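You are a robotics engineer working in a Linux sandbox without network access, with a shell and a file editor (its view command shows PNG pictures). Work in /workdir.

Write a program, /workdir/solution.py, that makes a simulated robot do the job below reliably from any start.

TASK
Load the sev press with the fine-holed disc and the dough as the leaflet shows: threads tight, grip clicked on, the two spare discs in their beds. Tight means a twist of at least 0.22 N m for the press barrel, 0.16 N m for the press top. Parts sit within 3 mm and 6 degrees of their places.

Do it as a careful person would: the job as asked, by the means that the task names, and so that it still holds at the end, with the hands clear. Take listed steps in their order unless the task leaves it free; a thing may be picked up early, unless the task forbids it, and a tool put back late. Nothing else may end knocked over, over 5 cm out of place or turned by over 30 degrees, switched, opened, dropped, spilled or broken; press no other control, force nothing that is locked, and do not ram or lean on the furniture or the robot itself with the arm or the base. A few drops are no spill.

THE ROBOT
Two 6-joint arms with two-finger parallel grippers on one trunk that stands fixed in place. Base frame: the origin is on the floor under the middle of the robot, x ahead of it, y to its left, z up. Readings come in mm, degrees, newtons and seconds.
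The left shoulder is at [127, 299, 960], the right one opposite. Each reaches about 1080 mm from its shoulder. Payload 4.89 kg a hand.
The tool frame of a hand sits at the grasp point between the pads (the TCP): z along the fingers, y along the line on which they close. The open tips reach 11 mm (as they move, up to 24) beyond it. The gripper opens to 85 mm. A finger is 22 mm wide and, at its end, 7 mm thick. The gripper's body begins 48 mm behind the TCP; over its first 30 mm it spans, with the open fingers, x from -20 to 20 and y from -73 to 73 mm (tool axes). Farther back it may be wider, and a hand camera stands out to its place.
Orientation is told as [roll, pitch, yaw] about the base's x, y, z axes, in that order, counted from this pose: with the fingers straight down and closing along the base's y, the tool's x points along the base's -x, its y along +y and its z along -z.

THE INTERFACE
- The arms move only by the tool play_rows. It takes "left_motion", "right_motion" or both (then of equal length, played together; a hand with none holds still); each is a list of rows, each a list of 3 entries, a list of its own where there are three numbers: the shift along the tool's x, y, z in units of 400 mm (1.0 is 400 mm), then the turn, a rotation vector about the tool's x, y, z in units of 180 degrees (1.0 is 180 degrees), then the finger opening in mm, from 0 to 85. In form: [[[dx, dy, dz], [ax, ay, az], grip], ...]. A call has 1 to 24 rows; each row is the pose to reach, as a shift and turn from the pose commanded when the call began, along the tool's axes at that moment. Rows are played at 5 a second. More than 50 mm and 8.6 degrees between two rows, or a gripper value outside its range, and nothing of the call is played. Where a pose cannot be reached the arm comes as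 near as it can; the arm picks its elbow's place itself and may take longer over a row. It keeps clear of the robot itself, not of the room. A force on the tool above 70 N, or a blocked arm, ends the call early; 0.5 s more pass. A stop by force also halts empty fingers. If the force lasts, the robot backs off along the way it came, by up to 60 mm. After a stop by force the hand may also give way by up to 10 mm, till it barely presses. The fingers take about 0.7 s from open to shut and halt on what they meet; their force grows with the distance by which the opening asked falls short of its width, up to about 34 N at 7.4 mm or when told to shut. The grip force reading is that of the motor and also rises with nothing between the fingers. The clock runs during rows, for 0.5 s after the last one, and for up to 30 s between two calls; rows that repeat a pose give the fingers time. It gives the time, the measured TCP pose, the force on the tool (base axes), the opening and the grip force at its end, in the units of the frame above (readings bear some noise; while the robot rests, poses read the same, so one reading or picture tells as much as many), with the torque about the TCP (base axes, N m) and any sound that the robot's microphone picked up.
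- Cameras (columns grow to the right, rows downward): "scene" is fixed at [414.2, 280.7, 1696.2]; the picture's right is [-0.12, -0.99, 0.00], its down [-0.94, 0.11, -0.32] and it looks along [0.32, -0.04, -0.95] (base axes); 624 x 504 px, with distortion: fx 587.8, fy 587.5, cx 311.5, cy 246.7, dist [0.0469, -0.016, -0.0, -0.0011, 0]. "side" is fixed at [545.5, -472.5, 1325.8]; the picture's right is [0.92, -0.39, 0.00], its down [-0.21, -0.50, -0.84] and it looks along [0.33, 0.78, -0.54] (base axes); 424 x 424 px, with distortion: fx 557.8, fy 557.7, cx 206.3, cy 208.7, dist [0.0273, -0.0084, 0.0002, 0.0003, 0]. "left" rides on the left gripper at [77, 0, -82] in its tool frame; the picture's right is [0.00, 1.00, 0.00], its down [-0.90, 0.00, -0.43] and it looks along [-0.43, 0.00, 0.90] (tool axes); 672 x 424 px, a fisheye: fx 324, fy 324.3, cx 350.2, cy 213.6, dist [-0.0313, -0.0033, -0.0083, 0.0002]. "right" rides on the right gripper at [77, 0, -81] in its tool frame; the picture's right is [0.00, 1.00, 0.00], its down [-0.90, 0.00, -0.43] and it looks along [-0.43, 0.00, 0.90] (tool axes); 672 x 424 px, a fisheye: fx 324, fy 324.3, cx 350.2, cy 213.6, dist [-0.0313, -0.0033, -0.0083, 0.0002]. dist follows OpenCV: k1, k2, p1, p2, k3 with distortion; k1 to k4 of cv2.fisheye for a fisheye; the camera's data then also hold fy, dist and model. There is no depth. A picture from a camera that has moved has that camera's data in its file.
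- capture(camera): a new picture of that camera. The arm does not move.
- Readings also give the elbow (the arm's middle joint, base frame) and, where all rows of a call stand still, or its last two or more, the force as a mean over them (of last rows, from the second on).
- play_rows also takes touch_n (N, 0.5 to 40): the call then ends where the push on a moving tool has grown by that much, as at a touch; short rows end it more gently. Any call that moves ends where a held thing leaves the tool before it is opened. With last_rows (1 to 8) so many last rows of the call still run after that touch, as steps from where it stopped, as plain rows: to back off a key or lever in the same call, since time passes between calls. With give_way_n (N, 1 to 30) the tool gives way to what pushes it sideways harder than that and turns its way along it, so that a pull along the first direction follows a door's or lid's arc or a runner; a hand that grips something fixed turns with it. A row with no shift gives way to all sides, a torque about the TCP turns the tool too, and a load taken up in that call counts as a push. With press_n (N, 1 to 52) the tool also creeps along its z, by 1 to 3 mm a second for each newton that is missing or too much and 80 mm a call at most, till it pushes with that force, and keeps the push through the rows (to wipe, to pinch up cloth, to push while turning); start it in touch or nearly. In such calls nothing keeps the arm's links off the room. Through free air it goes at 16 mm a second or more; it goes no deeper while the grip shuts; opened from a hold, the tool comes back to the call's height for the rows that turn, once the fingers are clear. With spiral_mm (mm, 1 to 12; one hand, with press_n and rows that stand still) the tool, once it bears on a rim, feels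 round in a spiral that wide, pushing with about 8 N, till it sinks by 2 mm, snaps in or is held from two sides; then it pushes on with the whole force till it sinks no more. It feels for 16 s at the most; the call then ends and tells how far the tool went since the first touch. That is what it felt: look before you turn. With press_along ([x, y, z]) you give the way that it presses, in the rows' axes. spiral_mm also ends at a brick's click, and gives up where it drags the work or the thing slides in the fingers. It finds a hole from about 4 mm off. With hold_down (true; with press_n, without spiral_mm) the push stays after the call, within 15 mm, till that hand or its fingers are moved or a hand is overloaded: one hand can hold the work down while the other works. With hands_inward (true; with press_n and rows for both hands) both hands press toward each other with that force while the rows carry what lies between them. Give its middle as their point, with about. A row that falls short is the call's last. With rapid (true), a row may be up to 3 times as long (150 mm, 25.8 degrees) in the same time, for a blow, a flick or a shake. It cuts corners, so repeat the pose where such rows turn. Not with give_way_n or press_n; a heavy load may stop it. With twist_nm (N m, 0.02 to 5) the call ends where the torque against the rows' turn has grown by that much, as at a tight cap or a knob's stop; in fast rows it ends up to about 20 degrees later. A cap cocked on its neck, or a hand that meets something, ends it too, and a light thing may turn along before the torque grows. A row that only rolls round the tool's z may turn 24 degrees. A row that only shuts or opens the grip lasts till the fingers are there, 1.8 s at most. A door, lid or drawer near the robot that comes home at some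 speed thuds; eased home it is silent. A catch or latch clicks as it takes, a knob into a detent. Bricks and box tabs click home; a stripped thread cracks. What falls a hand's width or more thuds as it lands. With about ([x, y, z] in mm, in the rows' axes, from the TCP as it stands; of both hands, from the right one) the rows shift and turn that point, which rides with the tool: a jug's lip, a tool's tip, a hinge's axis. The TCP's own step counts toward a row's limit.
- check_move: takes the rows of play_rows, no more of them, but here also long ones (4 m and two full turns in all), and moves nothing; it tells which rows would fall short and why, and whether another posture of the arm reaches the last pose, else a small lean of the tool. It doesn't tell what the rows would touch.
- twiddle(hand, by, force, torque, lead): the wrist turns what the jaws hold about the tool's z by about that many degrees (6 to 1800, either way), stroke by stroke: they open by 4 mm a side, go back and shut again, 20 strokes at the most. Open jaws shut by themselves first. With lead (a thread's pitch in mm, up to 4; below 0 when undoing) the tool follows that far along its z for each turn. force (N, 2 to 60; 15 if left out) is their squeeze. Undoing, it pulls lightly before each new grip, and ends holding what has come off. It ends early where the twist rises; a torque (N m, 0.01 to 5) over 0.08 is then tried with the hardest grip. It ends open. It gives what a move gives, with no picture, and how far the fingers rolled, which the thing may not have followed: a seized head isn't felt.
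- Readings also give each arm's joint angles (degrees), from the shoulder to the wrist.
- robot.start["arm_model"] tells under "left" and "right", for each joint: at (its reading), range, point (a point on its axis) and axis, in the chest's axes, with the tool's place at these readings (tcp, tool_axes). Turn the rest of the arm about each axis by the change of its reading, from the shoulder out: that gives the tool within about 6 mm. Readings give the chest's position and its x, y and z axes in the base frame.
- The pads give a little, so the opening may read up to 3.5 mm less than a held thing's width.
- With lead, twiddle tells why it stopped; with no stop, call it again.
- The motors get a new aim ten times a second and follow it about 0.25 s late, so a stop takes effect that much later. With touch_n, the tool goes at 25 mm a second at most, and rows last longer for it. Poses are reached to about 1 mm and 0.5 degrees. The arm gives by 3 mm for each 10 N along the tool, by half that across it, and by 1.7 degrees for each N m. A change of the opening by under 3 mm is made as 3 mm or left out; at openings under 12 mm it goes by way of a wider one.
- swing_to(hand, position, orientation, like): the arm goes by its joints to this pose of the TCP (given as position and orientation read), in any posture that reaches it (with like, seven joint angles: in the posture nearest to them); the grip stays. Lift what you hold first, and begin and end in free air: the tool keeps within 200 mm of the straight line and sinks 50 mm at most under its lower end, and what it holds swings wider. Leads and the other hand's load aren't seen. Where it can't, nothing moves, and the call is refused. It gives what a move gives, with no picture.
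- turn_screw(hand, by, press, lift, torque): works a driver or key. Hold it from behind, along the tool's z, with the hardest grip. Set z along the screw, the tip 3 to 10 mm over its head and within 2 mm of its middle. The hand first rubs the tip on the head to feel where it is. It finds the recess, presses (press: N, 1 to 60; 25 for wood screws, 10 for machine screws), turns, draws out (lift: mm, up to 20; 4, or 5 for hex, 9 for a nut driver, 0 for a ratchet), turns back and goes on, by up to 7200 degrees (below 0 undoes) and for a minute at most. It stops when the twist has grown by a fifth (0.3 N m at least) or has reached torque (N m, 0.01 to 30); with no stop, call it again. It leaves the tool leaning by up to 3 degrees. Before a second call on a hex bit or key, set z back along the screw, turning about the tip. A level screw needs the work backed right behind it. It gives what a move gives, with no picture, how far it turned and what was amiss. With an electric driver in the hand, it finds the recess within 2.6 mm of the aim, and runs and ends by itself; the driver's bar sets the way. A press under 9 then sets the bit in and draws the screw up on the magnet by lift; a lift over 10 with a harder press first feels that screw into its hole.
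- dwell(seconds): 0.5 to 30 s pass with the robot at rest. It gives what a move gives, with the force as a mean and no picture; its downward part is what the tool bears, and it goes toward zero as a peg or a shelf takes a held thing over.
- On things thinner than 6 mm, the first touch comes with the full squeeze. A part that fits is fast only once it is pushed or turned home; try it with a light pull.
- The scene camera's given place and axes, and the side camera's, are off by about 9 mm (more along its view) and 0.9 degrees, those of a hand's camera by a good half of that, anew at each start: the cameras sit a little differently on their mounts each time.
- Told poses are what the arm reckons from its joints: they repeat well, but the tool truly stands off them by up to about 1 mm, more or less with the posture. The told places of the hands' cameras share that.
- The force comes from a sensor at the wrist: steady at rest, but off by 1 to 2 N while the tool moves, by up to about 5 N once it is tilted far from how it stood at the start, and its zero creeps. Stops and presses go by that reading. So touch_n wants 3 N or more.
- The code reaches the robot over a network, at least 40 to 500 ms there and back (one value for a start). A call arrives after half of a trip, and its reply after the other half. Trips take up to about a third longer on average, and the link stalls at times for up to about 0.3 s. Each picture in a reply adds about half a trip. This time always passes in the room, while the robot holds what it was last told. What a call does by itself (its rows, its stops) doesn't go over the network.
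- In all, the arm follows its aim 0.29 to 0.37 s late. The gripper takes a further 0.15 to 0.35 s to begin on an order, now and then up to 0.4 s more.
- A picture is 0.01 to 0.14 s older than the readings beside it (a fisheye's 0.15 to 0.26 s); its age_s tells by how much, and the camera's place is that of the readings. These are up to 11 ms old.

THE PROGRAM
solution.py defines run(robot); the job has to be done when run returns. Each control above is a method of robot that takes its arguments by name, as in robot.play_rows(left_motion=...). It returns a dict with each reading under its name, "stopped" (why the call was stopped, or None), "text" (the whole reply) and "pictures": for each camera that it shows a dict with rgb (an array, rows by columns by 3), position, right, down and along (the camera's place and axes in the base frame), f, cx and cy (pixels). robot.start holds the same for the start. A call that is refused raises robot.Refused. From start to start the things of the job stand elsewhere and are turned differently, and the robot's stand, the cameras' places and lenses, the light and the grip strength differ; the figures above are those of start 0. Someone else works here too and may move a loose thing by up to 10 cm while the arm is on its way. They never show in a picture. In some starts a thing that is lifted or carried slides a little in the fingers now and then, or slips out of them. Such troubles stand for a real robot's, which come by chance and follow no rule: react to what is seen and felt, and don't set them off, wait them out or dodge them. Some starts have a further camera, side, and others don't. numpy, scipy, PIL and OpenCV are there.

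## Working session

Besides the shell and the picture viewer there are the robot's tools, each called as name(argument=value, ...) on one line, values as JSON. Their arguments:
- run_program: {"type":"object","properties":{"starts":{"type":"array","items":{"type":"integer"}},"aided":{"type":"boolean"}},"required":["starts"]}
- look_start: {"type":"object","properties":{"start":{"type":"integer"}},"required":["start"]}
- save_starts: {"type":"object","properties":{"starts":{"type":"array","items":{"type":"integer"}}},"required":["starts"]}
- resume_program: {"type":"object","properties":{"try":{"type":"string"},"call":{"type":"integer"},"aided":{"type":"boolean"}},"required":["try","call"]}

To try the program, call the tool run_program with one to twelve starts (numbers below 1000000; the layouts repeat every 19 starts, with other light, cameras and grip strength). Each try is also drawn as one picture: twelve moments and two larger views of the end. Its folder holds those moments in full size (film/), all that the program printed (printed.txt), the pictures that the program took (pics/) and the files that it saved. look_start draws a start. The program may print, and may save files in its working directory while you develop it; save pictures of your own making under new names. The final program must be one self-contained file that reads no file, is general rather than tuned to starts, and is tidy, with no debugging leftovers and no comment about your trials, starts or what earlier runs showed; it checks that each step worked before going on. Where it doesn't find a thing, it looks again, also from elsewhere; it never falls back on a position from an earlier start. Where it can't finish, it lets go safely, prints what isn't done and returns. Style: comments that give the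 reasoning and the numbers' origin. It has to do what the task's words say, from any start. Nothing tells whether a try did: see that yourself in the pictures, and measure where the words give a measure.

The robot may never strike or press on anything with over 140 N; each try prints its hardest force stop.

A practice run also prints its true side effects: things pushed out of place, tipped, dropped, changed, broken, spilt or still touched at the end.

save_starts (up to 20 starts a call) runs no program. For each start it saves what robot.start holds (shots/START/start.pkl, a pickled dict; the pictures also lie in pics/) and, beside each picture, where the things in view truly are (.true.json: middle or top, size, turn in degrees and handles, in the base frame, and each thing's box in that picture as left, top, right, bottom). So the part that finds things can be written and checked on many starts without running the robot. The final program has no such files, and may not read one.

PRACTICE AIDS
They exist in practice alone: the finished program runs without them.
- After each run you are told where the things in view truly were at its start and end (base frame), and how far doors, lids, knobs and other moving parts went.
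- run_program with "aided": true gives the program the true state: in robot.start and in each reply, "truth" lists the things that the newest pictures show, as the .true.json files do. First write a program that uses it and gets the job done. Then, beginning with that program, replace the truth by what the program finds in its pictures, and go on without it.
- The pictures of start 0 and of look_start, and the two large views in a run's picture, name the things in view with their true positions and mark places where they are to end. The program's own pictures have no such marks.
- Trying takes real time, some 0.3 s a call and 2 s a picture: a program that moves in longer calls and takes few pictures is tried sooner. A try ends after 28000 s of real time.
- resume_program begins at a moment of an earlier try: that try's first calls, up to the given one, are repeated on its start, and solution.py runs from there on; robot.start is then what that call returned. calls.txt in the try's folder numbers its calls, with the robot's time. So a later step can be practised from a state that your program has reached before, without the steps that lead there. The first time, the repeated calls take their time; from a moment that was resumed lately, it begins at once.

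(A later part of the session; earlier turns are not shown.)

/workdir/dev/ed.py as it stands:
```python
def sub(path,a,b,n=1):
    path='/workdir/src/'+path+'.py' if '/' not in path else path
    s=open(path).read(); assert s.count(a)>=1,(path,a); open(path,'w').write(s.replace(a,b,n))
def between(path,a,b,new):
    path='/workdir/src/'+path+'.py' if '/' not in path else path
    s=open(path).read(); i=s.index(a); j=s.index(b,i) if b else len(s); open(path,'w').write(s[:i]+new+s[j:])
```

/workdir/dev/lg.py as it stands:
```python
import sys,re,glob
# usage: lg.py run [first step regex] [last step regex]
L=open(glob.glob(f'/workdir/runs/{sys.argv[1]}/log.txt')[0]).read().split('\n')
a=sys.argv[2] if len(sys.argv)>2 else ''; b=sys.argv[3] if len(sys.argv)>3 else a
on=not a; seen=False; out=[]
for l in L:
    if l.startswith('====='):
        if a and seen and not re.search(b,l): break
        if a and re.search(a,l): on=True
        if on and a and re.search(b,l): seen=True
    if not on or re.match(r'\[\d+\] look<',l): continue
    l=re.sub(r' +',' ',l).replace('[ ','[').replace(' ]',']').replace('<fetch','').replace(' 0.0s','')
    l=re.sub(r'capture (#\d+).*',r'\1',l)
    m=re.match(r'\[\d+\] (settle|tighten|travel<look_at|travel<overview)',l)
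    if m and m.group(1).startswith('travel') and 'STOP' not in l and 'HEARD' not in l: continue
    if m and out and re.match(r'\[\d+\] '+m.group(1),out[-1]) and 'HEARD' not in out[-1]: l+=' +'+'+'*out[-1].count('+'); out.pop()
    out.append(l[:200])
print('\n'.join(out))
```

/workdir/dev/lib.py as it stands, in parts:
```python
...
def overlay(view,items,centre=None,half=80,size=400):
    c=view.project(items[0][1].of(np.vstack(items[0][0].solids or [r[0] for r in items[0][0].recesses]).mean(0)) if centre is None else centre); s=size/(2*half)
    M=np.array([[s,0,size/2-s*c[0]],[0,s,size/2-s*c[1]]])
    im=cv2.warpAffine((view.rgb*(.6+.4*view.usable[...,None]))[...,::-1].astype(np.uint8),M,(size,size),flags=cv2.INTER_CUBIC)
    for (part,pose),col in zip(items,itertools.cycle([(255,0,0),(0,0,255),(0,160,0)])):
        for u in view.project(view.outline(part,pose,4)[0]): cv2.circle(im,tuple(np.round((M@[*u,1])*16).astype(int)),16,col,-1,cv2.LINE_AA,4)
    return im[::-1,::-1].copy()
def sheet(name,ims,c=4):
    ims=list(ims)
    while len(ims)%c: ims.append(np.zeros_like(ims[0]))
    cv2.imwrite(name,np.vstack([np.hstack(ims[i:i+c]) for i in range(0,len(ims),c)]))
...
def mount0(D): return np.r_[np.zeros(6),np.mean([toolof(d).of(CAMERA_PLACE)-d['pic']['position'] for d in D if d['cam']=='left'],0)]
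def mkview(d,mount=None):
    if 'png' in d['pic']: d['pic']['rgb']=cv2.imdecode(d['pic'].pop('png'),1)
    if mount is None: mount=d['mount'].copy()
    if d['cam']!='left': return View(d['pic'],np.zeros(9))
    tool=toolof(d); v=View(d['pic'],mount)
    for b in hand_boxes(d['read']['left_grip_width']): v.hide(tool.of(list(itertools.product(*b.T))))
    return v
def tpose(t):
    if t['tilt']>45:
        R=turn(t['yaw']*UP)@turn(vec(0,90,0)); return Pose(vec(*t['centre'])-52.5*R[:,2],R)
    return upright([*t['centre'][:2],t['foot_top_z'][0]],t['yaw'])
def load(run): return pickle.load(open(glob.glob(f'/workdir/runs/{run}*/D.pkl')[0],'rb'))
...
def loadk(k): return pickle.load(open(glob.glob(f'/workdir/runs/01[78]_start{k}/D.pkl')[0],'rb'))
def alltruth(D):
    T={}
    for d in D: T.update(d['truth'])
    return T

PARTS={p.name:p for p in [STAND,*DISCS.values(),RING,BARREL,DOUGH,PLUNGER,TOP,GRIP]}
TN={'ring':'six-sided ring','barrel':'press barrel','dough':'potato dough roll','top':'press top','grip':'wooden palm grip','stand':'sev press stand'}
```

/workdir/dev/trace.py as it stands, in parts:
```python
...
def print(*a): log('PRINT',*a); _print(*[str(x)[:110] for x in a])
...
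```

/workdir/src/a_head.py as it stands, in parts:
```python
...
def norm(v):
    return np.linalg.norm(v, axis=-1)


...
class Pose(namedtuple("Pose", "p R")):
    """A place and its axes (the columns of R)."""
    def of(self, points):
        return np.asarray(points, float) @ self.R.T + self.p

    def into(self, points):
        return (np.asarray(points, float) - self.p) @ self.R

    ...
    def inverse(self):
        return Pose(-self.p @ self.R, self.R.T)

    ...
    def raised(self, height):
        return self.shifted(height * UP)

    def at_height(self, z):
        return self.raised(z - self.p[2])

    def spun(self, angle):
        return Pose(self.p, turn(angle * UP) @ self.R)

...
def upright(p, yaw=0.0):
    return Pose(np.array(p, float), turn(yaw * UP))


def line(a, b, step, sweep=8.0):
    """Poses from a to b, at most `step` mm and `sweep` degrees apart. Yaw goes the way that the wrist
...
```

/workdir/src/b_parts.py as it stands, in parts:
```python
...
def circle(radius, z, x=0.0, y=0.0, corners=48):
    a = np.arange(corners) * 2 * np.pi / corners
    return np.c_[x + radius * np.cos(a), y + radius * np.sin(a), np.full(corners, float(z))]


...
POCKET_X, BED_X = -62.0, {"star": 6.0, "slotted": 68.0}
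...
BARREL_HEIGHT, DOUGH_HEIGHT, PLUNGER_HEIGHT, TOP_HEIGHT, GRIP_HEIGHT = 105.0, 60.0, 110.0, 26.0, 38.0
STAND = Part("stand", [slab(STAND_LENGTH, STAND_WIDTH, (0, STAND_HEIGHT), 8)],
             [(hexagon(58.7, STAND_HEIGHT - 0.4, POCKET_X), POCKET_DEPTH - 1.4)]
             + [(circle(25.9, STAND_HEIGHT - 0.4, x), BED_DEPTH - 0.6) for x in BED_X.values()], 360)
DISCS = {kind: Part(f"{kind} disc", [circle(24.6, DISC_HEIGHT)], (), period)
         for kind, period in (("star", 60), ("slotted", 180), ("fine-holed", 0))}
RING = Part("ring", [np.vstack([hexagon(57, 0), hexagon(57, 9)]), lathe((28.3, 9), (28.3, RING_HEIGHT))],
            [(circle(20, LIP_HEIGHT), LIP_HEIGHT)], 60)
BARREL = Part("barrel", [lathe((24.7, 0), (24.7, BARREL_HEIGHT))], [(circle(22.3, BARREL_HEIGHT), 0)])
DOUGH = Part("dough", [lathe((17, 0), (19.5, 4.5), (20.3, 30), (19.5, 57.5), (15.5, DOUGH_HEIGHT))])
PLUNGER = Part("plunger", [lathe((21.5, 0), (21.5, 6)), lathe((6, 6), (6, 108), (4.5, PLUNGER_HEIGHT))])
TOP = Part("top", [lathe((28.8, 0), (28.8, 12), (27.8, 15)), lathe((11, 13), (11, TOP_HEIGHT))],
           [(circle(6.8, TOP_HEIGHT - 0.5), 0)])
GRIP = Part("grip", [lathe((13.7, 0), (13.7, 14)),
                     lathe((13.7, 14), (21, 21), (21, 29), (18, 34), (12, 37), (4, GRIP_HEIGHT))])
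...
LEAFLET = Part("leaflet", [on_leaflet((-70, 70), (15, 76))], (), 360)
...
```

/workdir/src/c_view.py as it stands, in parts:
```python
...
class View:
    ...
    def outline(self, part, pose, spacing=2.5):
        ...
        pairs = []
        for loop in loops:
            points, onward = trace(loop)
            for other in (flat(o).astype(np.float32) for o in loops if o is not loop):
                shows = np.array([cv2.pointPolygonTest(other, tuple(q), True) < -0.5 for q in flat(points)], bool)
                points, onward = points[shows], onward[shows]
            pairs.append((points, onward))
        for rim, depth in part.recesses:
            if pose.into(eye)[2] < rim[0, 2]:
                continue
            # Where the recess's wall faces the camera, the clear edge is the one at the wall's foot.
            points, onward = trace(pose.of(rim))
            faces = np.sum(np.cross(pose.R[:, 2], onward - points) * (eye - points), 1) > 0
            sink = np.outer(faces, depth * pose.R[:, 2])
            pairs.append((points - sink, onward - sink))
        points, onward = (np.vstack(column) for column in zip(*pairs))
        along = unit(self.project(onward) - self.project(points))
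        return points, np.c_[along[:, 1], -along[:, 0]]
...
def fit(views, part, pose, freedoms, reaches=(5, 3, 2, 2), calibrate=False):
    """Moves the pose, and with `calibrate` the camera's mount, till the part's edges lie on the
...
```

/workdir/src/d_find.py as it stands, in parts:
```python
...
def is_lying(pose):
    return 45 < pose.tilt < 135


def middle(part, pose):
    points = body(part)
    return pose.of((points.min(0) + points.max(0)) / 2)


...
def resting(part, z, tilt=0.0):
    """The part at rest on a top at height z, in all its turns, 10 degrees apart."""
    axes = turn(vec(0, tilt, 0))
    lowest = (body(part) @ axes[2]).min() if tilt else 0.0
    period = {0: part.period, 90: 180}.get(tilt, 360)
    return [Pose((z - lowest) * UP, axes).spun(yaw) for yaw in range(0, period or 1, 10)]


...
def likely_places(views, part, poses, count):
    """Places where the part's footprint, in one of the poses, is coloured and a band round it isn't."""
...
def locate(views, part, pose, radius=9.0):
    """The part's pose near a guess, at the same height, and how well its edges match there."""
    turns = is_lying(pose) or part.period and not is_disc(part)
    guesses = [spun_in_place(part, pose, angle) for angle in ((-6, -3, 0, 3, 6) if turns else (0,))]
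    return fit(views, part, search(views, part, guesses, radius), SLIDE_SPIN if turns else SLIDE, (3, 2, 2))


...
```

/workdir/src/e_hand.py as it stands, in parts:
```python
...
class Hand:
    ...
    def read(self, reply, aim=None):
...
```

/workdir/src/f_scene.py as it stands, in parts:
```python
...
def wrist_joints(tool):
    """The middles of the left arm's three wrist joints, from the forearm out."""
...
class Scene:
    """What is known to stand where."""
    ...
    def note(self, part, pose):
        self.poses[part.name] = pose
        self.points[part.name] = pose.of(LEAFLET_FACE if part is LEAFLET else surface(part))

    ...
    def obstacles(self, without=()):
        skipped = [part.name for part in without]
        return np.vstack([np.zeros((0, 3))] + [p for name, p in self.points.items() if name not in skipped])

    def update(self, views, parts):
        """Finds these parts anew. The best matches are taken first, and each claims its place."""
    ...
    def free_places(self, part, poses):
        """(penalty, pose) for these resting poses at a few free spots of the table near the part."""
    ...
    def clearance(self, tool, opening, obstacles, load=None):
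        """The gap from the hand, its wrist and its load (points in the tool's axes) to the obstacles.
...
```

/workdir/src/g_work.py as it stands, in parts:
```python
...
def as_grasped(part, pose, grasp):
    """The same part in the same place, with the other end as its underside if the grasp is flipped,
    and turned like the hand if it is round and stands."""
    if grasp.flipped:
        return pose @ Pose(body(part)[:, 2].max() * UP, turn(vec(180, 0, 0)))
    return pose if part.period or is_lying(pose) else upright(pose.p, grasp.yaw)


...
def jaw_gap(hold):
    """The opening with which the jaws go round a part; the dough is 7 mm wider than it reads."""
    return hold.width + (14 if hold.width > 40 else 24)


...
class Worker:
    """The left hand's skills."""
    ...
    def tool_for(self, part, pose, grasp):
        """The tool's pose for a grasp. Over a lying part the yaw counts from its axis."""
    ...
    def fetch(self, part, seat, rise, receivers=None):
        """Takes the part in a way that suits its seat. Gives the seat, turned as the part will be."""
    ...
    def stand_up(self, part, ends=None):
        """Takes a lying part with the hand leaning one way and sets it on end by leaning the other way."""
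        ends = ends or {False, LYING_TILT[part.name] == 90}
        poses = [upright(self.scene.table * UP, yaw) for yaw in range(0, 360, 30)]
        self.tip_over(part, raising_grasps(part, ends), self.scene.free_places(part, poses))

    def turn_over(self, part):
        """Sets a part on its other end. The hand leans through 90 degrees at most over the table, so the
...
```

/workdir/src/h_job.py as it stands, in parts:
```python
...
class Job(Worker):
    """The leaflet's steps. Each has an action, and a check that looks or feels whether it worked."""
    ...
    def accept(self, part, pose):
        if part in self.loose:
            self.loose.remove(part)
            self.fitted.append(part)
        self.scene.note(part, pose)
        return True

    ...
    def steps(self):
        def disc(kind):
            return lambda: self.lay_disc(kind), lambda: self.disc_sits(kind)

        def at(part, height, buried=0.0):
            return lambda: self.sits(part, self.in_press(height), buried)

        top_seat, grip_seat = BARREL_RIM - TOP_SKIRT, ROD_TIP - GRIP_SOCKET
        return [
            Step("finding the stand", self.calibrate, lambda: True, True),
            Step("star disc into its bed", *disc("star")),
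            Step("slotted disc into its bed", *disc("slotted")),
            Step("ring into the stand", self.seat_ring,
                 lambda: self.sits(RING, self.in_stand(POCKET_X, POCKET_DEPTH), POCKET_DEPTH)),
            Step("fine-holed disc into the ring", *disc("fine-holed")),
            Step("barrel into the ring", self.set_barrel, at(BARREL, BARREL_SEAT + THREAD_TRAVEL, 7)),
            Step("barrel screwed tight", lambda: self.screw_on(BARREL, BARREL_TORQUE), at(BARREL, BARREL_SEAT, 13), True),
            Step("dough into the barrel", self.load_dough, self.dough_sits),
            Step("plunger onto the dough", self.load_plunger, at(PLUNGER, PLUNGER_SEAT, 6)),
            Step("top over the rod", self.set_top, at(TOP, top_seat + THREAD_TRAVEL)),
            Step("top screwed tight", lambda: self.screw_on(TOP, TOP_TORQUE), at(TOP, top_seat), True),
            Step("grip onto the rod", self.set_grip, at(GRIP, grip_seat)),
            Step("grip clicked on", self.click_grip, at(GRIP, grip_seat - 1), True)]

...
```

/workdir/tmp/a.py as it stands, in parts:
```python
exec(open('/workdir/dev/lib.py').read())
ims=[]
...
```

```bash
cd /workdir && cat > dev/t5.py <<'E'
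# offline: detection + planning in all layouts
exec(open('/workdir/dev/lib.py').read())
import time
for k in map(int,sys.argv[1:]):
    D=loadk(k); m=mount0(D); vs=[mkview(d,m) for d in D[:4]]; T=alltruth(D); t0=time.time(); out=[]
    t=tpose(T['sev press stand'])
    fit(vs,STAND,t,np.zeros((0,6)),(10,8,6,4,3,2,2),True)
    J=Job.__new__(Job); S=J.scene=Scene(); J.fitted=[STAND]; J.loose=[*DISCS.values(), RING, BARREL, DOUGH, PLUNGER, TOP, GRIP]; S.note(STAND,t); S.update(vs,J.loose+[LEAFLET])
    for P in J.loose+[LEAFLET]:
        if P.name not in S.poses: out.append('MISSING '+P.name)
        elif P is not LEAFLET and norm(middle(P,S.poses[P.name])-T[TN.get(P.name,P.name)]['centre'])>6: out.append('OFF '+P.name)
    ring=t@upright((POCKET_X,0,21))
    def plan(part,grasps,targets,rise,receivers=()):
        t1=time.time(); g,tg=Worker.plan(J,part,grasps,targets,rise,receivers); pose=S.poses[part.name]; tool=J.tool_for(part,pose,g)
        t2=tg@as_grasped(part,pose,g).inverse()@tool
        g1,g2=min(99,S.clearance(tool,jaw_gap(g.hold),S.obstacles([part]))),min(99,S.clearance(t2,jaw_gap(g.hold),S.obstacles([part,*receivers])))
        if g.lean or g1<8: out.append('%s %d/%d g%d>%d/%d g%d'%(part.name[:3],tool.yaw,g.lean,g1,t2.yaw,180-t2.tilt+.5,g2)+(' @%d,%d y%d %.0fs'%(*middle(part,tg)[:2],max(wrist_joints(tool)[:,1].max(),wrist_joints(t2)[:,1].max()),time.time()-t1) if rise==60 else ''))
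        return g,tg
    J.plan=plan; cur=[0]
    J.take=lambda part,g: cur.__setitem__(0,part); J.put_down=lambda tg: S.note(cur[0],tg)
    for P,seat,rise in [(DISCS['star'],t@upright((6,0,30)),30),(DISCS['slotted'],t@upright((68,0,30)),30),(RING,ring,35),(DISCS['fine-holed'],ring.raised(20),30),(BARREL,ring.raised(12),35),(DOUGH,ring.raised(80),51),(PLUNGER,ring.raised(109),22),(TOP,ring.raised(106),86),(GRIP,ring.raised(163),28)]:
        try:
            if P is BARREL:
                if is_lying(S.poses['barrel']): J.stand_up(P)
                J.fetch(TOP,S.poses['barrel'].raised(100),25,[BARREL]); J.turn_over(P)
            J.accept(P,J.fetch(P,seat,rise))
        except Trouble as e: out.append('FAIL '+repr(e))
    print(k,'|'.join(out),'%.0fs'%(time.time()-t0),flush=True)
E
(OMP_NUM_THREADS=1 python3 dev/t5.py $(seq 19 28) > tmp/a.txt 2>&1 & OMP_NUM_THREADS=1 python3 dev/t5.py $(seq 29 37) > tmp/b.txt 2>&1; wait); cat tmp/a.txt tmp/b.txt
```

```text
19 OFF barrel|sta 0/0 g6>-12/0 g99|slo 0/0 g6>-11/0 g99|fin 9/0 g6>-9/0 g73|bar -13/-45 g36>0/45 g51 @736,380 y535 1s|bar 0/45 g55>-59/45 g17 @736,380 y497 3s|bar 119/-45 g19>0/45 g51 @736,380 y625 1s|dou -19/30 g19>-9/30 g99 16s
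20 sta 9/0 g6>7/0 g70|slo -9/0 g6>-8/0 g54|fin 9/0 g6>9/0 g56|bar -9/-30 g27>0/60 g20 @808,452 y585 0s|bar 0/45 g33>0/45 g19 @688,332 y559 2s|bar 0/30 g28>-60/60 g36 @712,308 y457 0s 14s
21 sta 0/0 g6>6/0 g72|slo -29/0 g6>-24/0 g33|fin 9/0 g6>6/0 g59|bar -71/-45 g20>0/45 g54 @712,428 y534 1s|bar 0/45 g59>29/45 g18 @688,428 y634 4s|bar 29/30 g47>-60/60 g32 @712,428 y477 0s 17s
22 sta 9/0 g6>-18/0 g92|slo -9/0 g6>25/0 g64|fin 9/0 g6>2/0 g95|bar -106/-55 g32>0/35 g56 @736,428 y534 1s|bar 0/45 g58>29/45 g19 @736,428 y636 4s|bar 29/30 g24>-60/60 g41 @736,428 y478 0s 17s
23 sta -19/0 g6>-6/0 g96|slo 9/0 g6>-35/0 g79|fin 9/0 g6>0/0 g89|bar 47/30 g47>-29/60 g38 @688,404 y472 1s|bar 29/45 g59>29/45 g25 @688,380 y592 4s|bar 29/30 g47>-29/60 g45 @688,380 y439 0s|dou -19/10 g44>0/10 g99 17s
24 sta 9/0 g6>0/0 g69|slo 9/0 g6>0/0 g52|fin 9/0 g6>0/0 g59|bar 0/45 g59>-30/45 g28 @736,452 y561 1s|bar -30/30 g47>-60/60 g47 @736,452 y605 0s|dou -9/10 g49>0/10 g99 13s
25 sta 0/0 g6>0/0 g99|slo 0/0 g6>1/0 g96|fin 9/0 g6>0/0 g79|bar -7/-45 g51>0/45 g54 @712,404 y554 0s|bar 0/45 g59>0/45 g23 @712,404 y526 4s|bar 0/30 g46>-60/60 g49 @712,404 y514 0s 17s
26 sta 9/0 g6>10/0 g71|slo 40/0 g6>39/0 g38|fin -9/0 g6>-7/0 g75|bar 81/30 g47>0/60 g26 @664,452 y573 1s|top 130/10 g23>0/10 g99|bar -59/45 g59>29/45 g22 @664,476 y675 4s|bar 29/30 g23>0/60 g26 @664,452 y573 0s 18s
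27 sta 0/0 g6>-20/0 g62|slo 0/0 g6>-20/0 g38|fin 9/0 g6>0/0 g60|bar 70/30 g10>-120/60 g26 @904,236 y278 0s|bar 0/45 g30>29/45 g15 @712,380 y593 1s|bar 29/30 g22>-60/60 g30 @736,356 y439 0s 14s
28 sta 0/0 g6>4/0 g68|slo 0/0 g6>6/0 g36|fin 9/0 g6>5/0 g59|bar -13/-45 g32>0/45 g54 @736,428 y555 0s|top 150/0 g7>0/0 g99|bar 0/45 g59>29/45 g23 @712,404 y614 5s|bar 29/30 g47>-60/60 g37 @736,404 y458 0s|gri -130/20 g12>6/20 g99 16s
29 sta 0/0 g6>-4/0 g67|slo 9/0 g6>6/0 g27|fin 9/0 g6>9/0 g68|bar -25/30 g31>-60/60 g31 @736,404 y598 1s|bar 0/45 g47>59/45 g27 @736,404 y673 2s|bar 59/30 g13>-60/60 g31 @736,404 y416 1s 16s
30 sta 0/0 g6>-28/0 g52|slo 0/0 g6>-29/0 g31|fin 9/0 g6>-7/0 g46|bar -50/30 g47>-60/60 g39 @736,404 y626 1s|bar 0/45 g59>-30/45 g21 @736,380 y516 4s|bar -30/30 g29>-60/60 g49 @736,380 y551 0s|plu 0/10 g33>-7/10 g82|top 0/10 g83>-7/10 g83|gri 0/10 g45>-7/10 g80 17s
31 sta -9/0 g6>-11/0 g65|slo -9/0 g6>-10/0 g70|fin -9/0 g6>7/0 g62|bar 107/30 g27>-29/60 g54 @712,500 y523 1s|bar 89/45 g26>29/45 g16 @712,452 y656 3s|bar 29/30 g18>-60/60 g51 @712,452 y497 0s 15s
32 sta 0/0 g6>19/0 g93|slo 0/0 g6>20/0 g64|fin 9/0 g6>2/0 g59|bar 0/45 g59>29/45 g23 @736,452 y657 5s|bar 29/30 g24>-60/60 g30 @736,428 y498 0s|dou 0/10 g54>2/10 g99 17s
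33 sta -9/0 g6>17/0 g99|slo 29/0 g6>-1/0 g63|fin 9/0 g6>9/0 g99|bar -11/-30 g44>29/60 g20 @808,380 y524 0s|bar 29/45 g35>59/45 g40 @760,380 y653 3s|bar 59/30 g28>-60/60 g45 @760,380 y396 0s 15s
34 sta 9/0 g6>5/0 g71|slo -9/0 g6>-13/0 g66|fin 9/0 g6>5/0 g63|bar 135/-45 g53>0/45 g27 @904,380 y670 0s|bar 0/45 g32>-59/45 g21 @712,356 y502 1s|bar 119/-45 g26>0/45 g39 @736,332 y604 0s|dou -19/30 g44>5/30 g99|plu -9/10 g34>5/10 g99 13s
35 sta 9/0 g6>4/0 g79|slo -9/0 g6>-14/0 g33|fin 9/0 g6>4/0 g45|bar -60/-45 g29>0/45 g47 @760,476 y574 1s|bar 0/45 g52>59/45 g21 @688,356 y629 2s|bar 59/30 g28>-60/60 g30 @712,356 y376 1s 15s
36 MISSING leaflet|sta 50/0 g6>-8/0 g61|slo -9/0 g6>-8/0 g65|fin 9/0 g6>10/0 g69|bar -90/-45 g36>0/45 g54 @736,404 y516 1s|bar 0/45 g59>29/45 g23 @736,380 y593 4s|bar 29/30 g37>-60/60 g40 @736,380 y439 0s|plu -9/10 g75>10/10 g99 17s
37 MISSING leaflet|sta 0/0 g6>-13/0 g60|slo -29/0 g6>-42/0 g25|rin 0/10 g38>27/10 g53|fin 9/0 g6>4/0 g62|bar -49/-30 g33>0/60 g20 @832,428 y544 0s|bar -89/-55 g47>59/35 g24 @832,452 y439 0s|bar 59/-30 g76>0/60 g20 @832,428 y670 0s|plu 9/20 g23>4/20 g99 13s
```

run_program(starts=[24,31], aided=true)

```text
start 24: the program ran to its end; ended at 122 s after 63 calls; force stops 0; side effects: none; picture: runs/050_start24/film.png
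truly, at the start (base frame, mm): sev press stand middle [864.0, 233.0, 754.0], turned -100.0 degrees; six-sided ring middle [727.0, 374.0, 749.0], turned -38.0 degrees; fine-holed disc middle [750.0, 190.0, 761.0], turned -90.0 degrees; potato dough roll middle [972.0, 155.0, 770.0], turned 102.0 degrees; plunger middle [925.0, 431.0, 795.0], turned 21.0 degrees; star disc middle [749.0, 112.0, 761.0], turned -90.0 degrees; slotted disc middle [750.0, 268.0, 761.0], turned -90.0 degrees; press barrel middle [723.0, 462.0, 792.0], turned 166.0 degrees; press top middle [820.0, 403.0, 753.0], turned 97.0 degrees; wooden palm grip middle [812.0, 41.0, 759.0], turned -86.0 degrees
truly, at the end (base frame, mm): sev press stand middle [864.0, 233.0, 754.0], turned -100.0 degrees; six-sided ring middle [727.0, 374.0, 749.0], turned -38.0 degrees; fine-holed disc middle [750.0, 190.0, 761.0], turned -90.0 degrees; potato dough roll middle [972.0, 155.0, 770.0], turned 102.0 degrees; plunger middle [925.0, 431.0, 795.0], turned 21.0 degrees; star disc middle [749.0, 112.0, 761.0], turned -90.0 degrees; slotted disc middle [750.0, 268.0, 761.0], turned -90.0 degrees; press barrel middle [722.0, 460.0, 792.0], turned 166.0 degrees; press top middle [820.0, 404.0, 753.0], turned 97.0 degrees; wooden palm grip middle [812.0, 41.0, 759.0], turned -86.0 degrees; disc board middle [750.0, 190.0, 750.0], turned -90.0 degrees; sev press leaflet middle [1120.0, 234.0, 873.0], turned -92.0 degrees; steel saucer middle [907.0, 50.0, 745.0], turned 180.0 degrees
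bears True
rn_over
    self.tip_over(part, [Grasp(hold, yaw, lean, False) for yaw in range(-150, 151, 30) for lean in (-55, -45, 30, 45)],
    ~~~~~~~~~~~~~^^^^^^^^^^^^^^^^^^^^^^^^^^^^^^^^^^^^^^^^^^^^^^^^^^^^^^^^^^^^^^^^^^^^^^^^^^^^^^^^^^^^^^^^^^^^^^^^^^^^^^
                  targets)
                  ^^^^^^^^
  File "solution.py", line 1050, in tip_over
    grasp, target = self.plan(part, grasps, targets, 60)
                    ~~~~~~~~~^^^^^^^^^^^^^^^^^^^^^^^^^^^
  File "solution.py", line 1505, in w
    try: r=f(*a,**k)
           ~^^^^^^^^
  File "solution.py", line 972, in plan
    raise Trouble(f"there is no room to take the {part.name}")
<run_path>.Trouble: there is no room to take the barrel

start 31: the program ran to its end; ended at 285 s after 135 calls; force stops 0; side effects: none; picture: runs/050_start31/film.png
truly, at the start (base frame, mm): sev press stand middle [881.0, 284.0, 754.0], turned -93.0 degrees; six-sided ring middle [660.0, 389.0, 749.0], turned -175.0 degrees; fine-holed disc middle [769.0, 309.0, 761.0], turned -92.0 degrees; potato dough roll middle [654.0, 197.0, 770.0], turned -146.0 degrees; plunger middle [626.0, 513.0, 795.0], turned 137.0 degrees; star disc middle [767.0, 231.0, 761.0], turned -92.0 degrees; slotted disc middle [771.0, 387.0, 761.0], turned -92.0 degrees; press barrel middle [720.0, 542.0, 765.0], turned -74.0 degrees; press top middle [875.0, 471.0, 753.0], turned 93.0 degrees; wooden palm grip middle [673.0, 65.0, 759.0], turned 84.0 degrees; folded blue t-shirt middle [825.0, -128.0, 771.0], turned -89.0 degrees; folded blue t-shirt middle [823.0, -125.0, 750.0], turned -91.0 degrees; steel saucer middle [857.0, 100.0, 745.0], turned 180.0 degrees
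truly, at the end (base frame, mm): sev press stand middle [881.0, 284.0, 754.0], turned -93.0 degrees; six-sided ring middle [660.0, 389.0, 749.0], turned -175.0 degrees; fine-holed disc middle [769.0, 309.0, 761.0], turned -92.0 degrees; potato dough roll middle [654.0, 197.0, 770.0], turned -146.0 degrees; plunger middle [626.0, 513.0, 795.0], turned 137.0 degrees; star disc middle [767.0, 231.0, 761.0], turned -92.0 degrees; slotted disc middle [771.0, 387.0, 761.0], turned -92.0 degrees; press barrel middle [738.0, 475.0, 792.0], turned -69.0 degrees; press top middle [874.0, 471.0, 753.0], turned 91.0 degrees; wooden palm grip middle [673.0, 65.0, 759.0], turned 84.0 degrees; disc board middle [769.0, 309.0, 750.0], turned -92.0 degrees; sev press leaflet middle [1057.0, 238.0, 873.0], turned -88.0 degrees; steel saucer middle [857.0, 100.0, 745.0], turned 180.0 degrees
bears False
bears True
```

```bash
cd /workdir; python3 dev/lg.py 050_start31 "A" "C" | grep -E "TRUE|lower_to|>|lift<top|release|=====" | cut -c1-150; python3 dev/lg.py 050_start24 "A" "C" | grep -E "TRUE|lower_to|>|lift<top|release|=====" | cut -c1-150;
```

```text
===== A
 TRUE press barrel [713.0, 500.0, 792.0] -30.0 180 [740.0, 845.0]
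 > locate [2] barrel <[712. 500. 738.8] y150.0 t0.0> -> (<[712.6 499.6 738.8] y150.0 t0.0> 0.88)
 > plan top [124] [18] 25 [1] -> (G(0,0,0) <[712.6 499.6 838.8] y-10.0 t0.0>) 0.1s
 > locate [1] top <[874.4 470.7 738.8] y-0.0 t0.0> -> (<[874.8 470.4 738.8] y-0.0 t0.0> 0.98)
 TRUE press top [713.0, 500.0, 878.0] 83.0 0 [865.0, 891.0]
[71] lower_to<insert [712.5 499.8 862.3] [0.1 0.3 -9.8] F [0. -0.1 -1.3] T 0.0 w 58.1 38.5 
 > insert <[712.6 499.6 838.8] y-10.0 t0.0> 5.00 -> -5.10
[72] lift<top_bears [712.3 499.5 890.1] [0.1 0.3 -9.8] F [-0.2 -0.1 -2.] T 0.0 w 58.1 37.9 
 TRUE press top [875.0, 470.0, 775.0] 93.0 0 [762.0, 788.0]
[77] lower_to<put_down [875.1 470.2 767.2] [-0.1 0.1 -0.2] F [0.1 0.1 0.1] T 0.01 w 58.1 37.9 touch
[78] open_to<release [875.1 470.2 767.2] [-0.1 0.1 -0.2] F [-0.5 0.4 -0.1] T 0.01 w 72.4 0.0 
 > top_bears -> False 0.5s
===== B
 > plan barrel [44] [162] 60 -> (G(-30,-55,0) <[762.2 521.5 763.5] y60.0 t90.0>) 2.7s
 TRUE press top [876.0, 470.0, 753.0] 93.0 0 [740.0, 766.0]
 > locate [1] barrel <[712.6 499.6 738.8] y150.0 t0.0> -> (<[712.9 500.6 738.8] y150.0 t0.0> 0.89)
 TRUE press barrel [736.0, 475.0, 787.0] 142.0 90 [761.0, 812.0]
[92] lower_to<put_down [723.1 452.9 774.7] [-0.3 -35.1 60.5] F [1. 1. -2.4] T 0.03 w 50.0 39.6 touch
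[93] open_to<release [723.1 453. 774.8] [-0.4 -35.1 60.5] F [1.3 1.2 -0.3] T 0.06 w 64.5 0.0 
 > plan barrel [8] [108] 60 -> (G(0,30,1) <[736. 476. 738.8] y-60.0 t0.0>) 0.4s
 TRUE press barrel [734.0, 476.0, 765.0] 150.0 90 [737.0, 793.0]
 > locate [1] barrel <[762.2 521.5 763.5] y60.0 t90.0> -> (<[757.2 520.6 763.5] y61.3 t90.0> 0.69)
 TRUE press barrel [737.0, 476.0, 815.0] -67.0 1 [762.0, 868.0]
[107] lower_to<put_down [741.7 466.3 810.4] [0.1 60. -60.] F [2.1 -1.6 -1.5] T 0.25 w 49.7 36.6 touch
[108] open_to<release [741.7 466.5 810.5] [0.1 60. -60.] F [2.6 -1.8 1.1] T 0.29 w 64.0 0.0 
===== C
 TRUE press barrel [737.0, 476.0, 792.0] -68.0 0 [740.0, 845.0]
 > locate [2] barrel <[736. 476. 738.8] y-60.0 t0.0> -> (<[736. 475.7 738.8] y-60.0 t0.0> 0.85)
 > plan top [124] [18] 25 [1] -> (G(30,0,0) <[736. 475.7 838.8] y0.0 t0.0>) 0.1s
 > locate [1] top <[874.8 470.4 738.8] y-0.0 t0.0> -> (<[874.7 470.1 738.8] y-0.0 t0.0> 0.99)
 TRUE press top [736.0, 476.0, 878.0] 62.0 0 [865.0, 891.0]
[127] lower_to<insert [735.8 475.7 866.9] [0. -0.1 -0.2] F [0.8 0. 0.] T 0.0 w 57.5 37.9 touch
 > insert <[736. 475.7 838.8] y0.0 t0.0> 5.00 -> -0.90
[128] lift<top_bears [735.4 475.9 894.7] [0. -0.2 -0.2] F [-0.7 0.2 -1.7] T -0.02 w 57.5 38.4 
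 TRUE press top [874.0, 470.0, 775.0] 91.0 1 [762.0, 788.0]
[133] lower_to<put_down [874. 470.8 767.4] [0. 0.2 30.2] F [0.2 0.3 0.1] T 0.0 w 57.5 37.9 touch
[134] open_to<release [874. 470.8 767.5] [-0.1 0.2 30.2] F [0. 0.1 -0.1] T -0.01 w 72.1 0.1 
 > top_bears -> True 0.5s
===== A
 > locate [2] barrel <[722.4 460.7 738.6] y-0.0 t0.0> -> (<[722.4 460.8 738.6] y-0.0 t0.0> 0.90)
 > plan top [124] [18] 25 [1] -> (G(-70,0,0) <[722.4 460.8 838.6] y-0.0 t0.0>) 0.1s
 > locate [1] top <[819.9 402.2 738.6] y-0.0 t0.0> -> (<[819.8 402.7 738.6] y-0.0 t0.0> 0.95)
 TRUE press top [722.0, 462.0, 877.0] 167.0 0 [864.0, 890.0]
[56] lower_to<insert [722. 460.5 866.4] [-0.4 -0.1 0.] F [0.3 -1.6 -0.3] T 0.02 w 58.0 27.1 touch
 > insert <[722.4 460.8 838.6] y-0.0 t0.0> 5.00 -> -0.80
[57] lift<top_bears [722.1 460.8 894.5] [-0.4 -0.1 0.] F [-0.3 -0.9 -2.3] T 0.01 w 58.0 27.6 
 TRUE press barrel [722.0, 460.0, 792.0] 166.0 0 [740.0, 845.0]
 TRUE press top [820.0, 404.0, 775.0] 97.0 0 [762.0, 788.0]
[62] lower_to<put_down [820. 403.2 767.2] [-0.2 0.3 -69.9] F [0.1 -0.5 -0.2] T 0.01 w 58.0 27.4 touch
[63] open_to<release [820. 403.2 767.2] [-0.2 0.3 -69.9] F [0.2 -0.4 -0.7] T 0.0 w 72.4 0.0 
 > top_bears -> True 0.5s
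===== B
 log('===== B'); job.turn_over(BARREL)
<run_path>.Trouble: there is no room to take the barrel
```

```bash
cd /workdir && cat > tmp/a.py <<'E'
exec(open('/workdir/dev/lib.py').read())
D=load('050_start24'); m=D[-1]['mount'].copy(); vs=[mkview(d,m) for d in D[:4]]
J=Job.__new__(Job); S=J.scene=Scene(); S.note(STAND,Pose(*D[-1]['poses']['stand'])); S.table=S.poses['stand'].p[2]; J.loose=[*DISCS.values(), RING, BARREL, DOUGH, PLUNGER, TOP, GRIP]; S.update(vs,J.loose+[LEAFLET])
im=np.full((680,920,3),255,np.uint8); px=lambda p:(int(700-p[1]),int(1200-p[0]))
for n,P in S.points.items():
    for p in P: cv2.circle(im,px(p),1,(0,0,255) if 'other' in n else (0,0,0),-1)
h=cv2.convexHull(np.array([px(p) for p in S.firm_ground])); cv2.polylines(im,[h],True,(0,160,0))
l=resting(BARREL,S.table,90)[0]
for pen,p in S.free_places(BARREL,[l.spun(y) for y in range(0,360,30)]): cv2.line(im,px(p.p),px(p.of((0,0,105))),(255,0,0))
D=load('050_start31'); d=[d for d in D if 'take' in d['who'] and 'barrel' in d['poses'] and is_lying(Pose(*d['poses']['barrel']))][-1]; v=mkview(d); p,mm=locate([v],BARREL,Pose(*d['poses']['barrel'])); print(mm,middle(BARREL,p))
cv2.imwrite('/workdir/tmp/a.png',np.hstack([im,overlay(v,[(BARREL,p)],half=130,size=680)]))
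E
python3 tmp/a.py
```

```text
0.6902654867256637 [732.   474.57 763.51]
```

View /workdir/tmp/a.png

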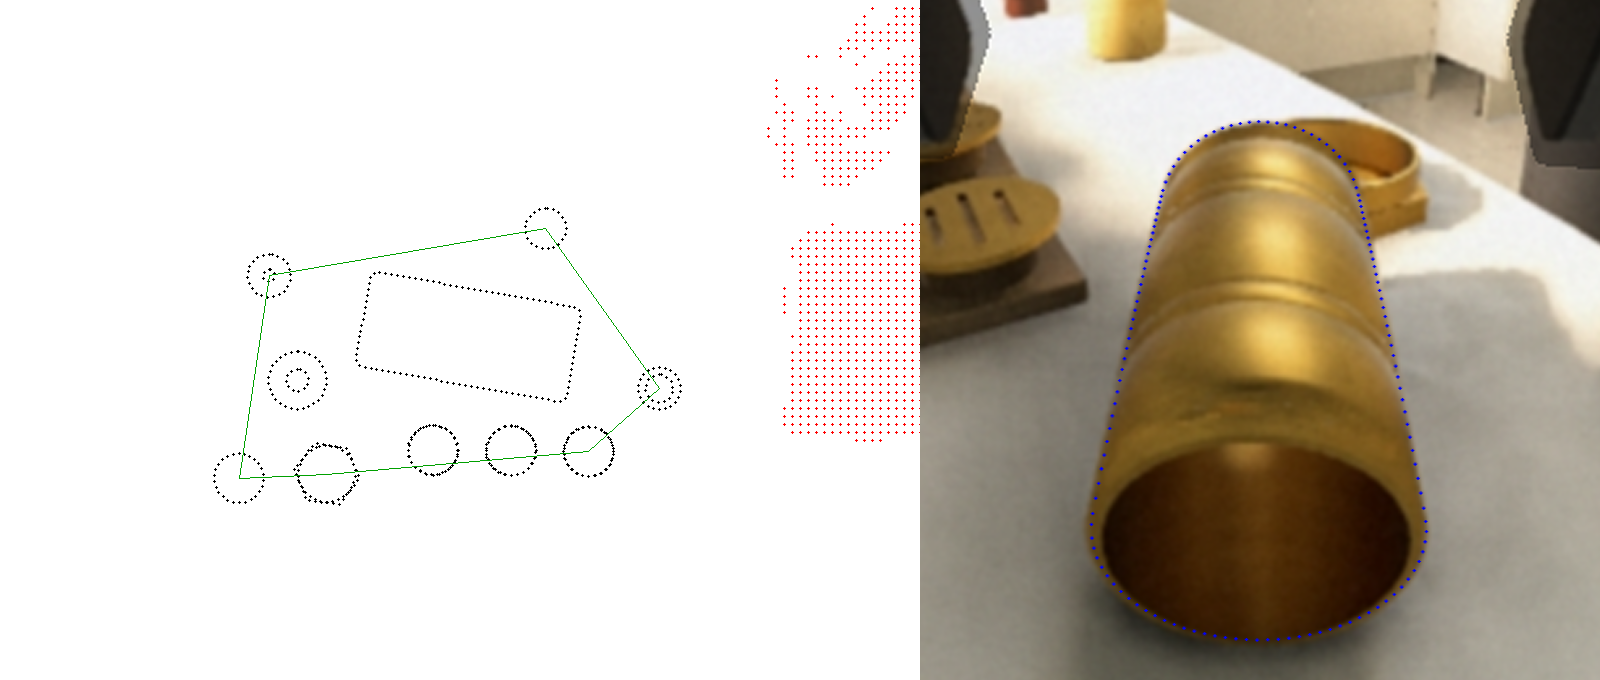

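```bash
cd /workdir && cat > tmp/e.py <<'E'
exec(open('/workdir/dev/ed.py').read())
sub('c_view','''            if pose.into(eye)[2] < rim[0, 2]:
''','''            if (pose.into(eye)[2] < rim[0, 2]) == (rim[0, 2] > 0):  # it opens away from the camera
''')
sub('b_parts','[(circle(22.3, BARREL_HEIGHT), 0)])','[(circle(22.3, z), 0) for z in (0, BARREL_HEIGHT)])')
E
python3 tmp/e.py; cat > tmp/a.py <<'E'
exec(open('/workdir/dev/lib.py').read())
ims=[]
for run in ['050_start24','027_start37','027_start30','027_start19','027_start22','027_start27','019_start20']:
    D=load(run); m=D[-1]['mount'].copy(); vs=[mkview(d,m) for d in D[:4]]; T=alltruth(D); t=T['sev press leaflet']
    L=tpose(dict(t,tilt=0))@upright((128,-96,0)); L=L.at_height(739)
    r=[]
    for g in likely_places(vs,LEAFLET,resting(LEAFLET,739),14):
        p,mm=locate(vs,LEAFLET,g); r.append((round(mm,2),g.p[:2],round(g.yaw),p.p[:2],round(p.yaw)))
    print(run,L.p,L.yaw,locate(vs,LEAFLET,L)[1],[x for x in r if norm(x[1]-L.p[:2])<50],sorted(x[0] for x in r)[-3:])
    if len(ims)<8: ims+=[overlay(v,[(LEAFLET,L)],half=150,size=300) for v in vs]
sheet('/workdir/tmp/a.png',ims,4)
E
python3 tmp/a.py
```

```text
050_start24 [1019.59  109.43  739.  ] -92.0 0.8819672131147541 [(np.float64(0.4), array([1039.9,  108. ]), -90, array([1038.53,  108.28]), -86), (np.float64(0.35), array([1058.1,  112. ]), 90, array([1054.85,  110.97]), 91), (np.float64(0.54), array([1005.9,  112. ]), -90, array([1016.18,  107.65]), -87), (np.float64(0.48), array([1016. ,  129.9]), 0, array([1011.9 ,  130.18]), 4), (np.float64(0.47), array([994.53, 130.3 ]), 10, array([1004.5 ,  129.06]), 5), (np.float64(0.41), array([1039.9,   82. ]), -90, array([1043.34,   89.13]), -90)] [np.float64(0.49), np.float64(0.54), np.float64(0.56)]
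027_start37 [1074.25   88.34  739.  ] -89.00000000000001 0.9126637554585153 [(np.float64(0.4), array([1099.9,   90. ]), -90, array([1102.23,   85.68]), -87), (np.float64(0.37), array([1110.1,   94. ]), 90, array([1114.79,   93.75]), 97), (np.float64(0.69), array([1057.9,   94. ]), -90, array([1055.23,   95.12]), -90), (np.float64(0.43), array([1099.9,   64. ]), -90, array([1101.65,   69.16]), -89), (np.float64(0.46), array([1099.9,  116. ]), -90, array([1102.86,  100.84]), -87)] [np.float64(0.54), np.float64(0.58), np.float64(0.69)]
027_start30 [1031.   91.  739.] -89.99999999999999 0.7326732673267327 [(np.float64(0.43), array([1055.9,   92. ]), -90, array([1057.69,   93.6 ]), -86), (np.float64(0.34), array([1070.1,   96. ]), 90, array([1074.4 ,   99.29]), 94), (np.float64(0.55), array([1017.9,   96. ]), -90, array([1015.88,   97.51]), -90), (np.float64(0.44), array([1055.9,   66. ]), -90, array([1061.37,   71.89]), -92)] [np.float64(0.55), np.float64(0.56), np.float64(0.64)]
027_start19 [961.78 117.69 739.  ] -91.0 0.8562874251497006 [(np.float64(0.34), array([1004.1,  120. ]), 90, array([1002.95,  121.34]), 88), (np.float64(0.86), array([951.9, 120. ]), -90, array([961.65, 119.7 ]), -91), (np.float64(0.49), array([975.9, 112. ]), -90, array([965.26, 122.  ]), -95), (np.float64(0.32), array([975.9,  86. ]), -90, array([979.96,  83.55]), -91), (np.float64(0.54), array([951.9, 146. ]), -90, array([962.11, 147.84]), -91)] [np.float64(0.54), np.float64(0.55), np.float64(0.86)]
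027_start22 [967.  98. 739.] -89.99999999999999 0.9088050314465409 [(np.float64(0.29), array([1010.1,  100. ]), 90, array([1007.22,   99.13]), 94), (np.float64(0.91), array([957.9, 100. ]), -90, array([967.6 ,  99.38]), -90), (np.float64(0.46), array([983.9,  98. ]), -90, array([971.54, 102.02]), -95), (np.float64(0.38), array([983.9,  72. ]), -90, array([987.94,  82.55]), -90)] [np.float64(0.53), np.float64(0.53), np.float64(0.91)]
027_start27 [975. 112. 739.] -89.99999999999999 0.7261538461538461 [(np.float64(0.31), array([1016.1,  114. ]), 90, array([1019.59,  114.51]), 97), (np.float64(0.73), array([963.9, 114. ]), -90, array([975.09, 113.57]), -89), (np.float64(0.48), array([991.9, 114. ]), -90, array([978.59, 116.  ]), -94), (np.float64(0.44), array([991.9,  88. ]), -90, array([994.89,  97.72]), -90)] [np.float64(0.54), np.float64(0.56), np.float64(0.73)]
019_start20 [975. 162. 739.] -89.99999999999999 0.6925287356321839 [(np.float64(0.33), array([1016.1,  166. ]), 90, array([1016.75,  167.86]), 92), (np.float64(0.69), array([963.9, 166. ]), -90, array([976.1, 165.4]), -90), (np.float64(0.41), array([991.9, 166. ]), -90, array([979.97, 167.17]), -94)] [np.float64(0.55), np.float64(0.61), np.float64(0.69)]
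```

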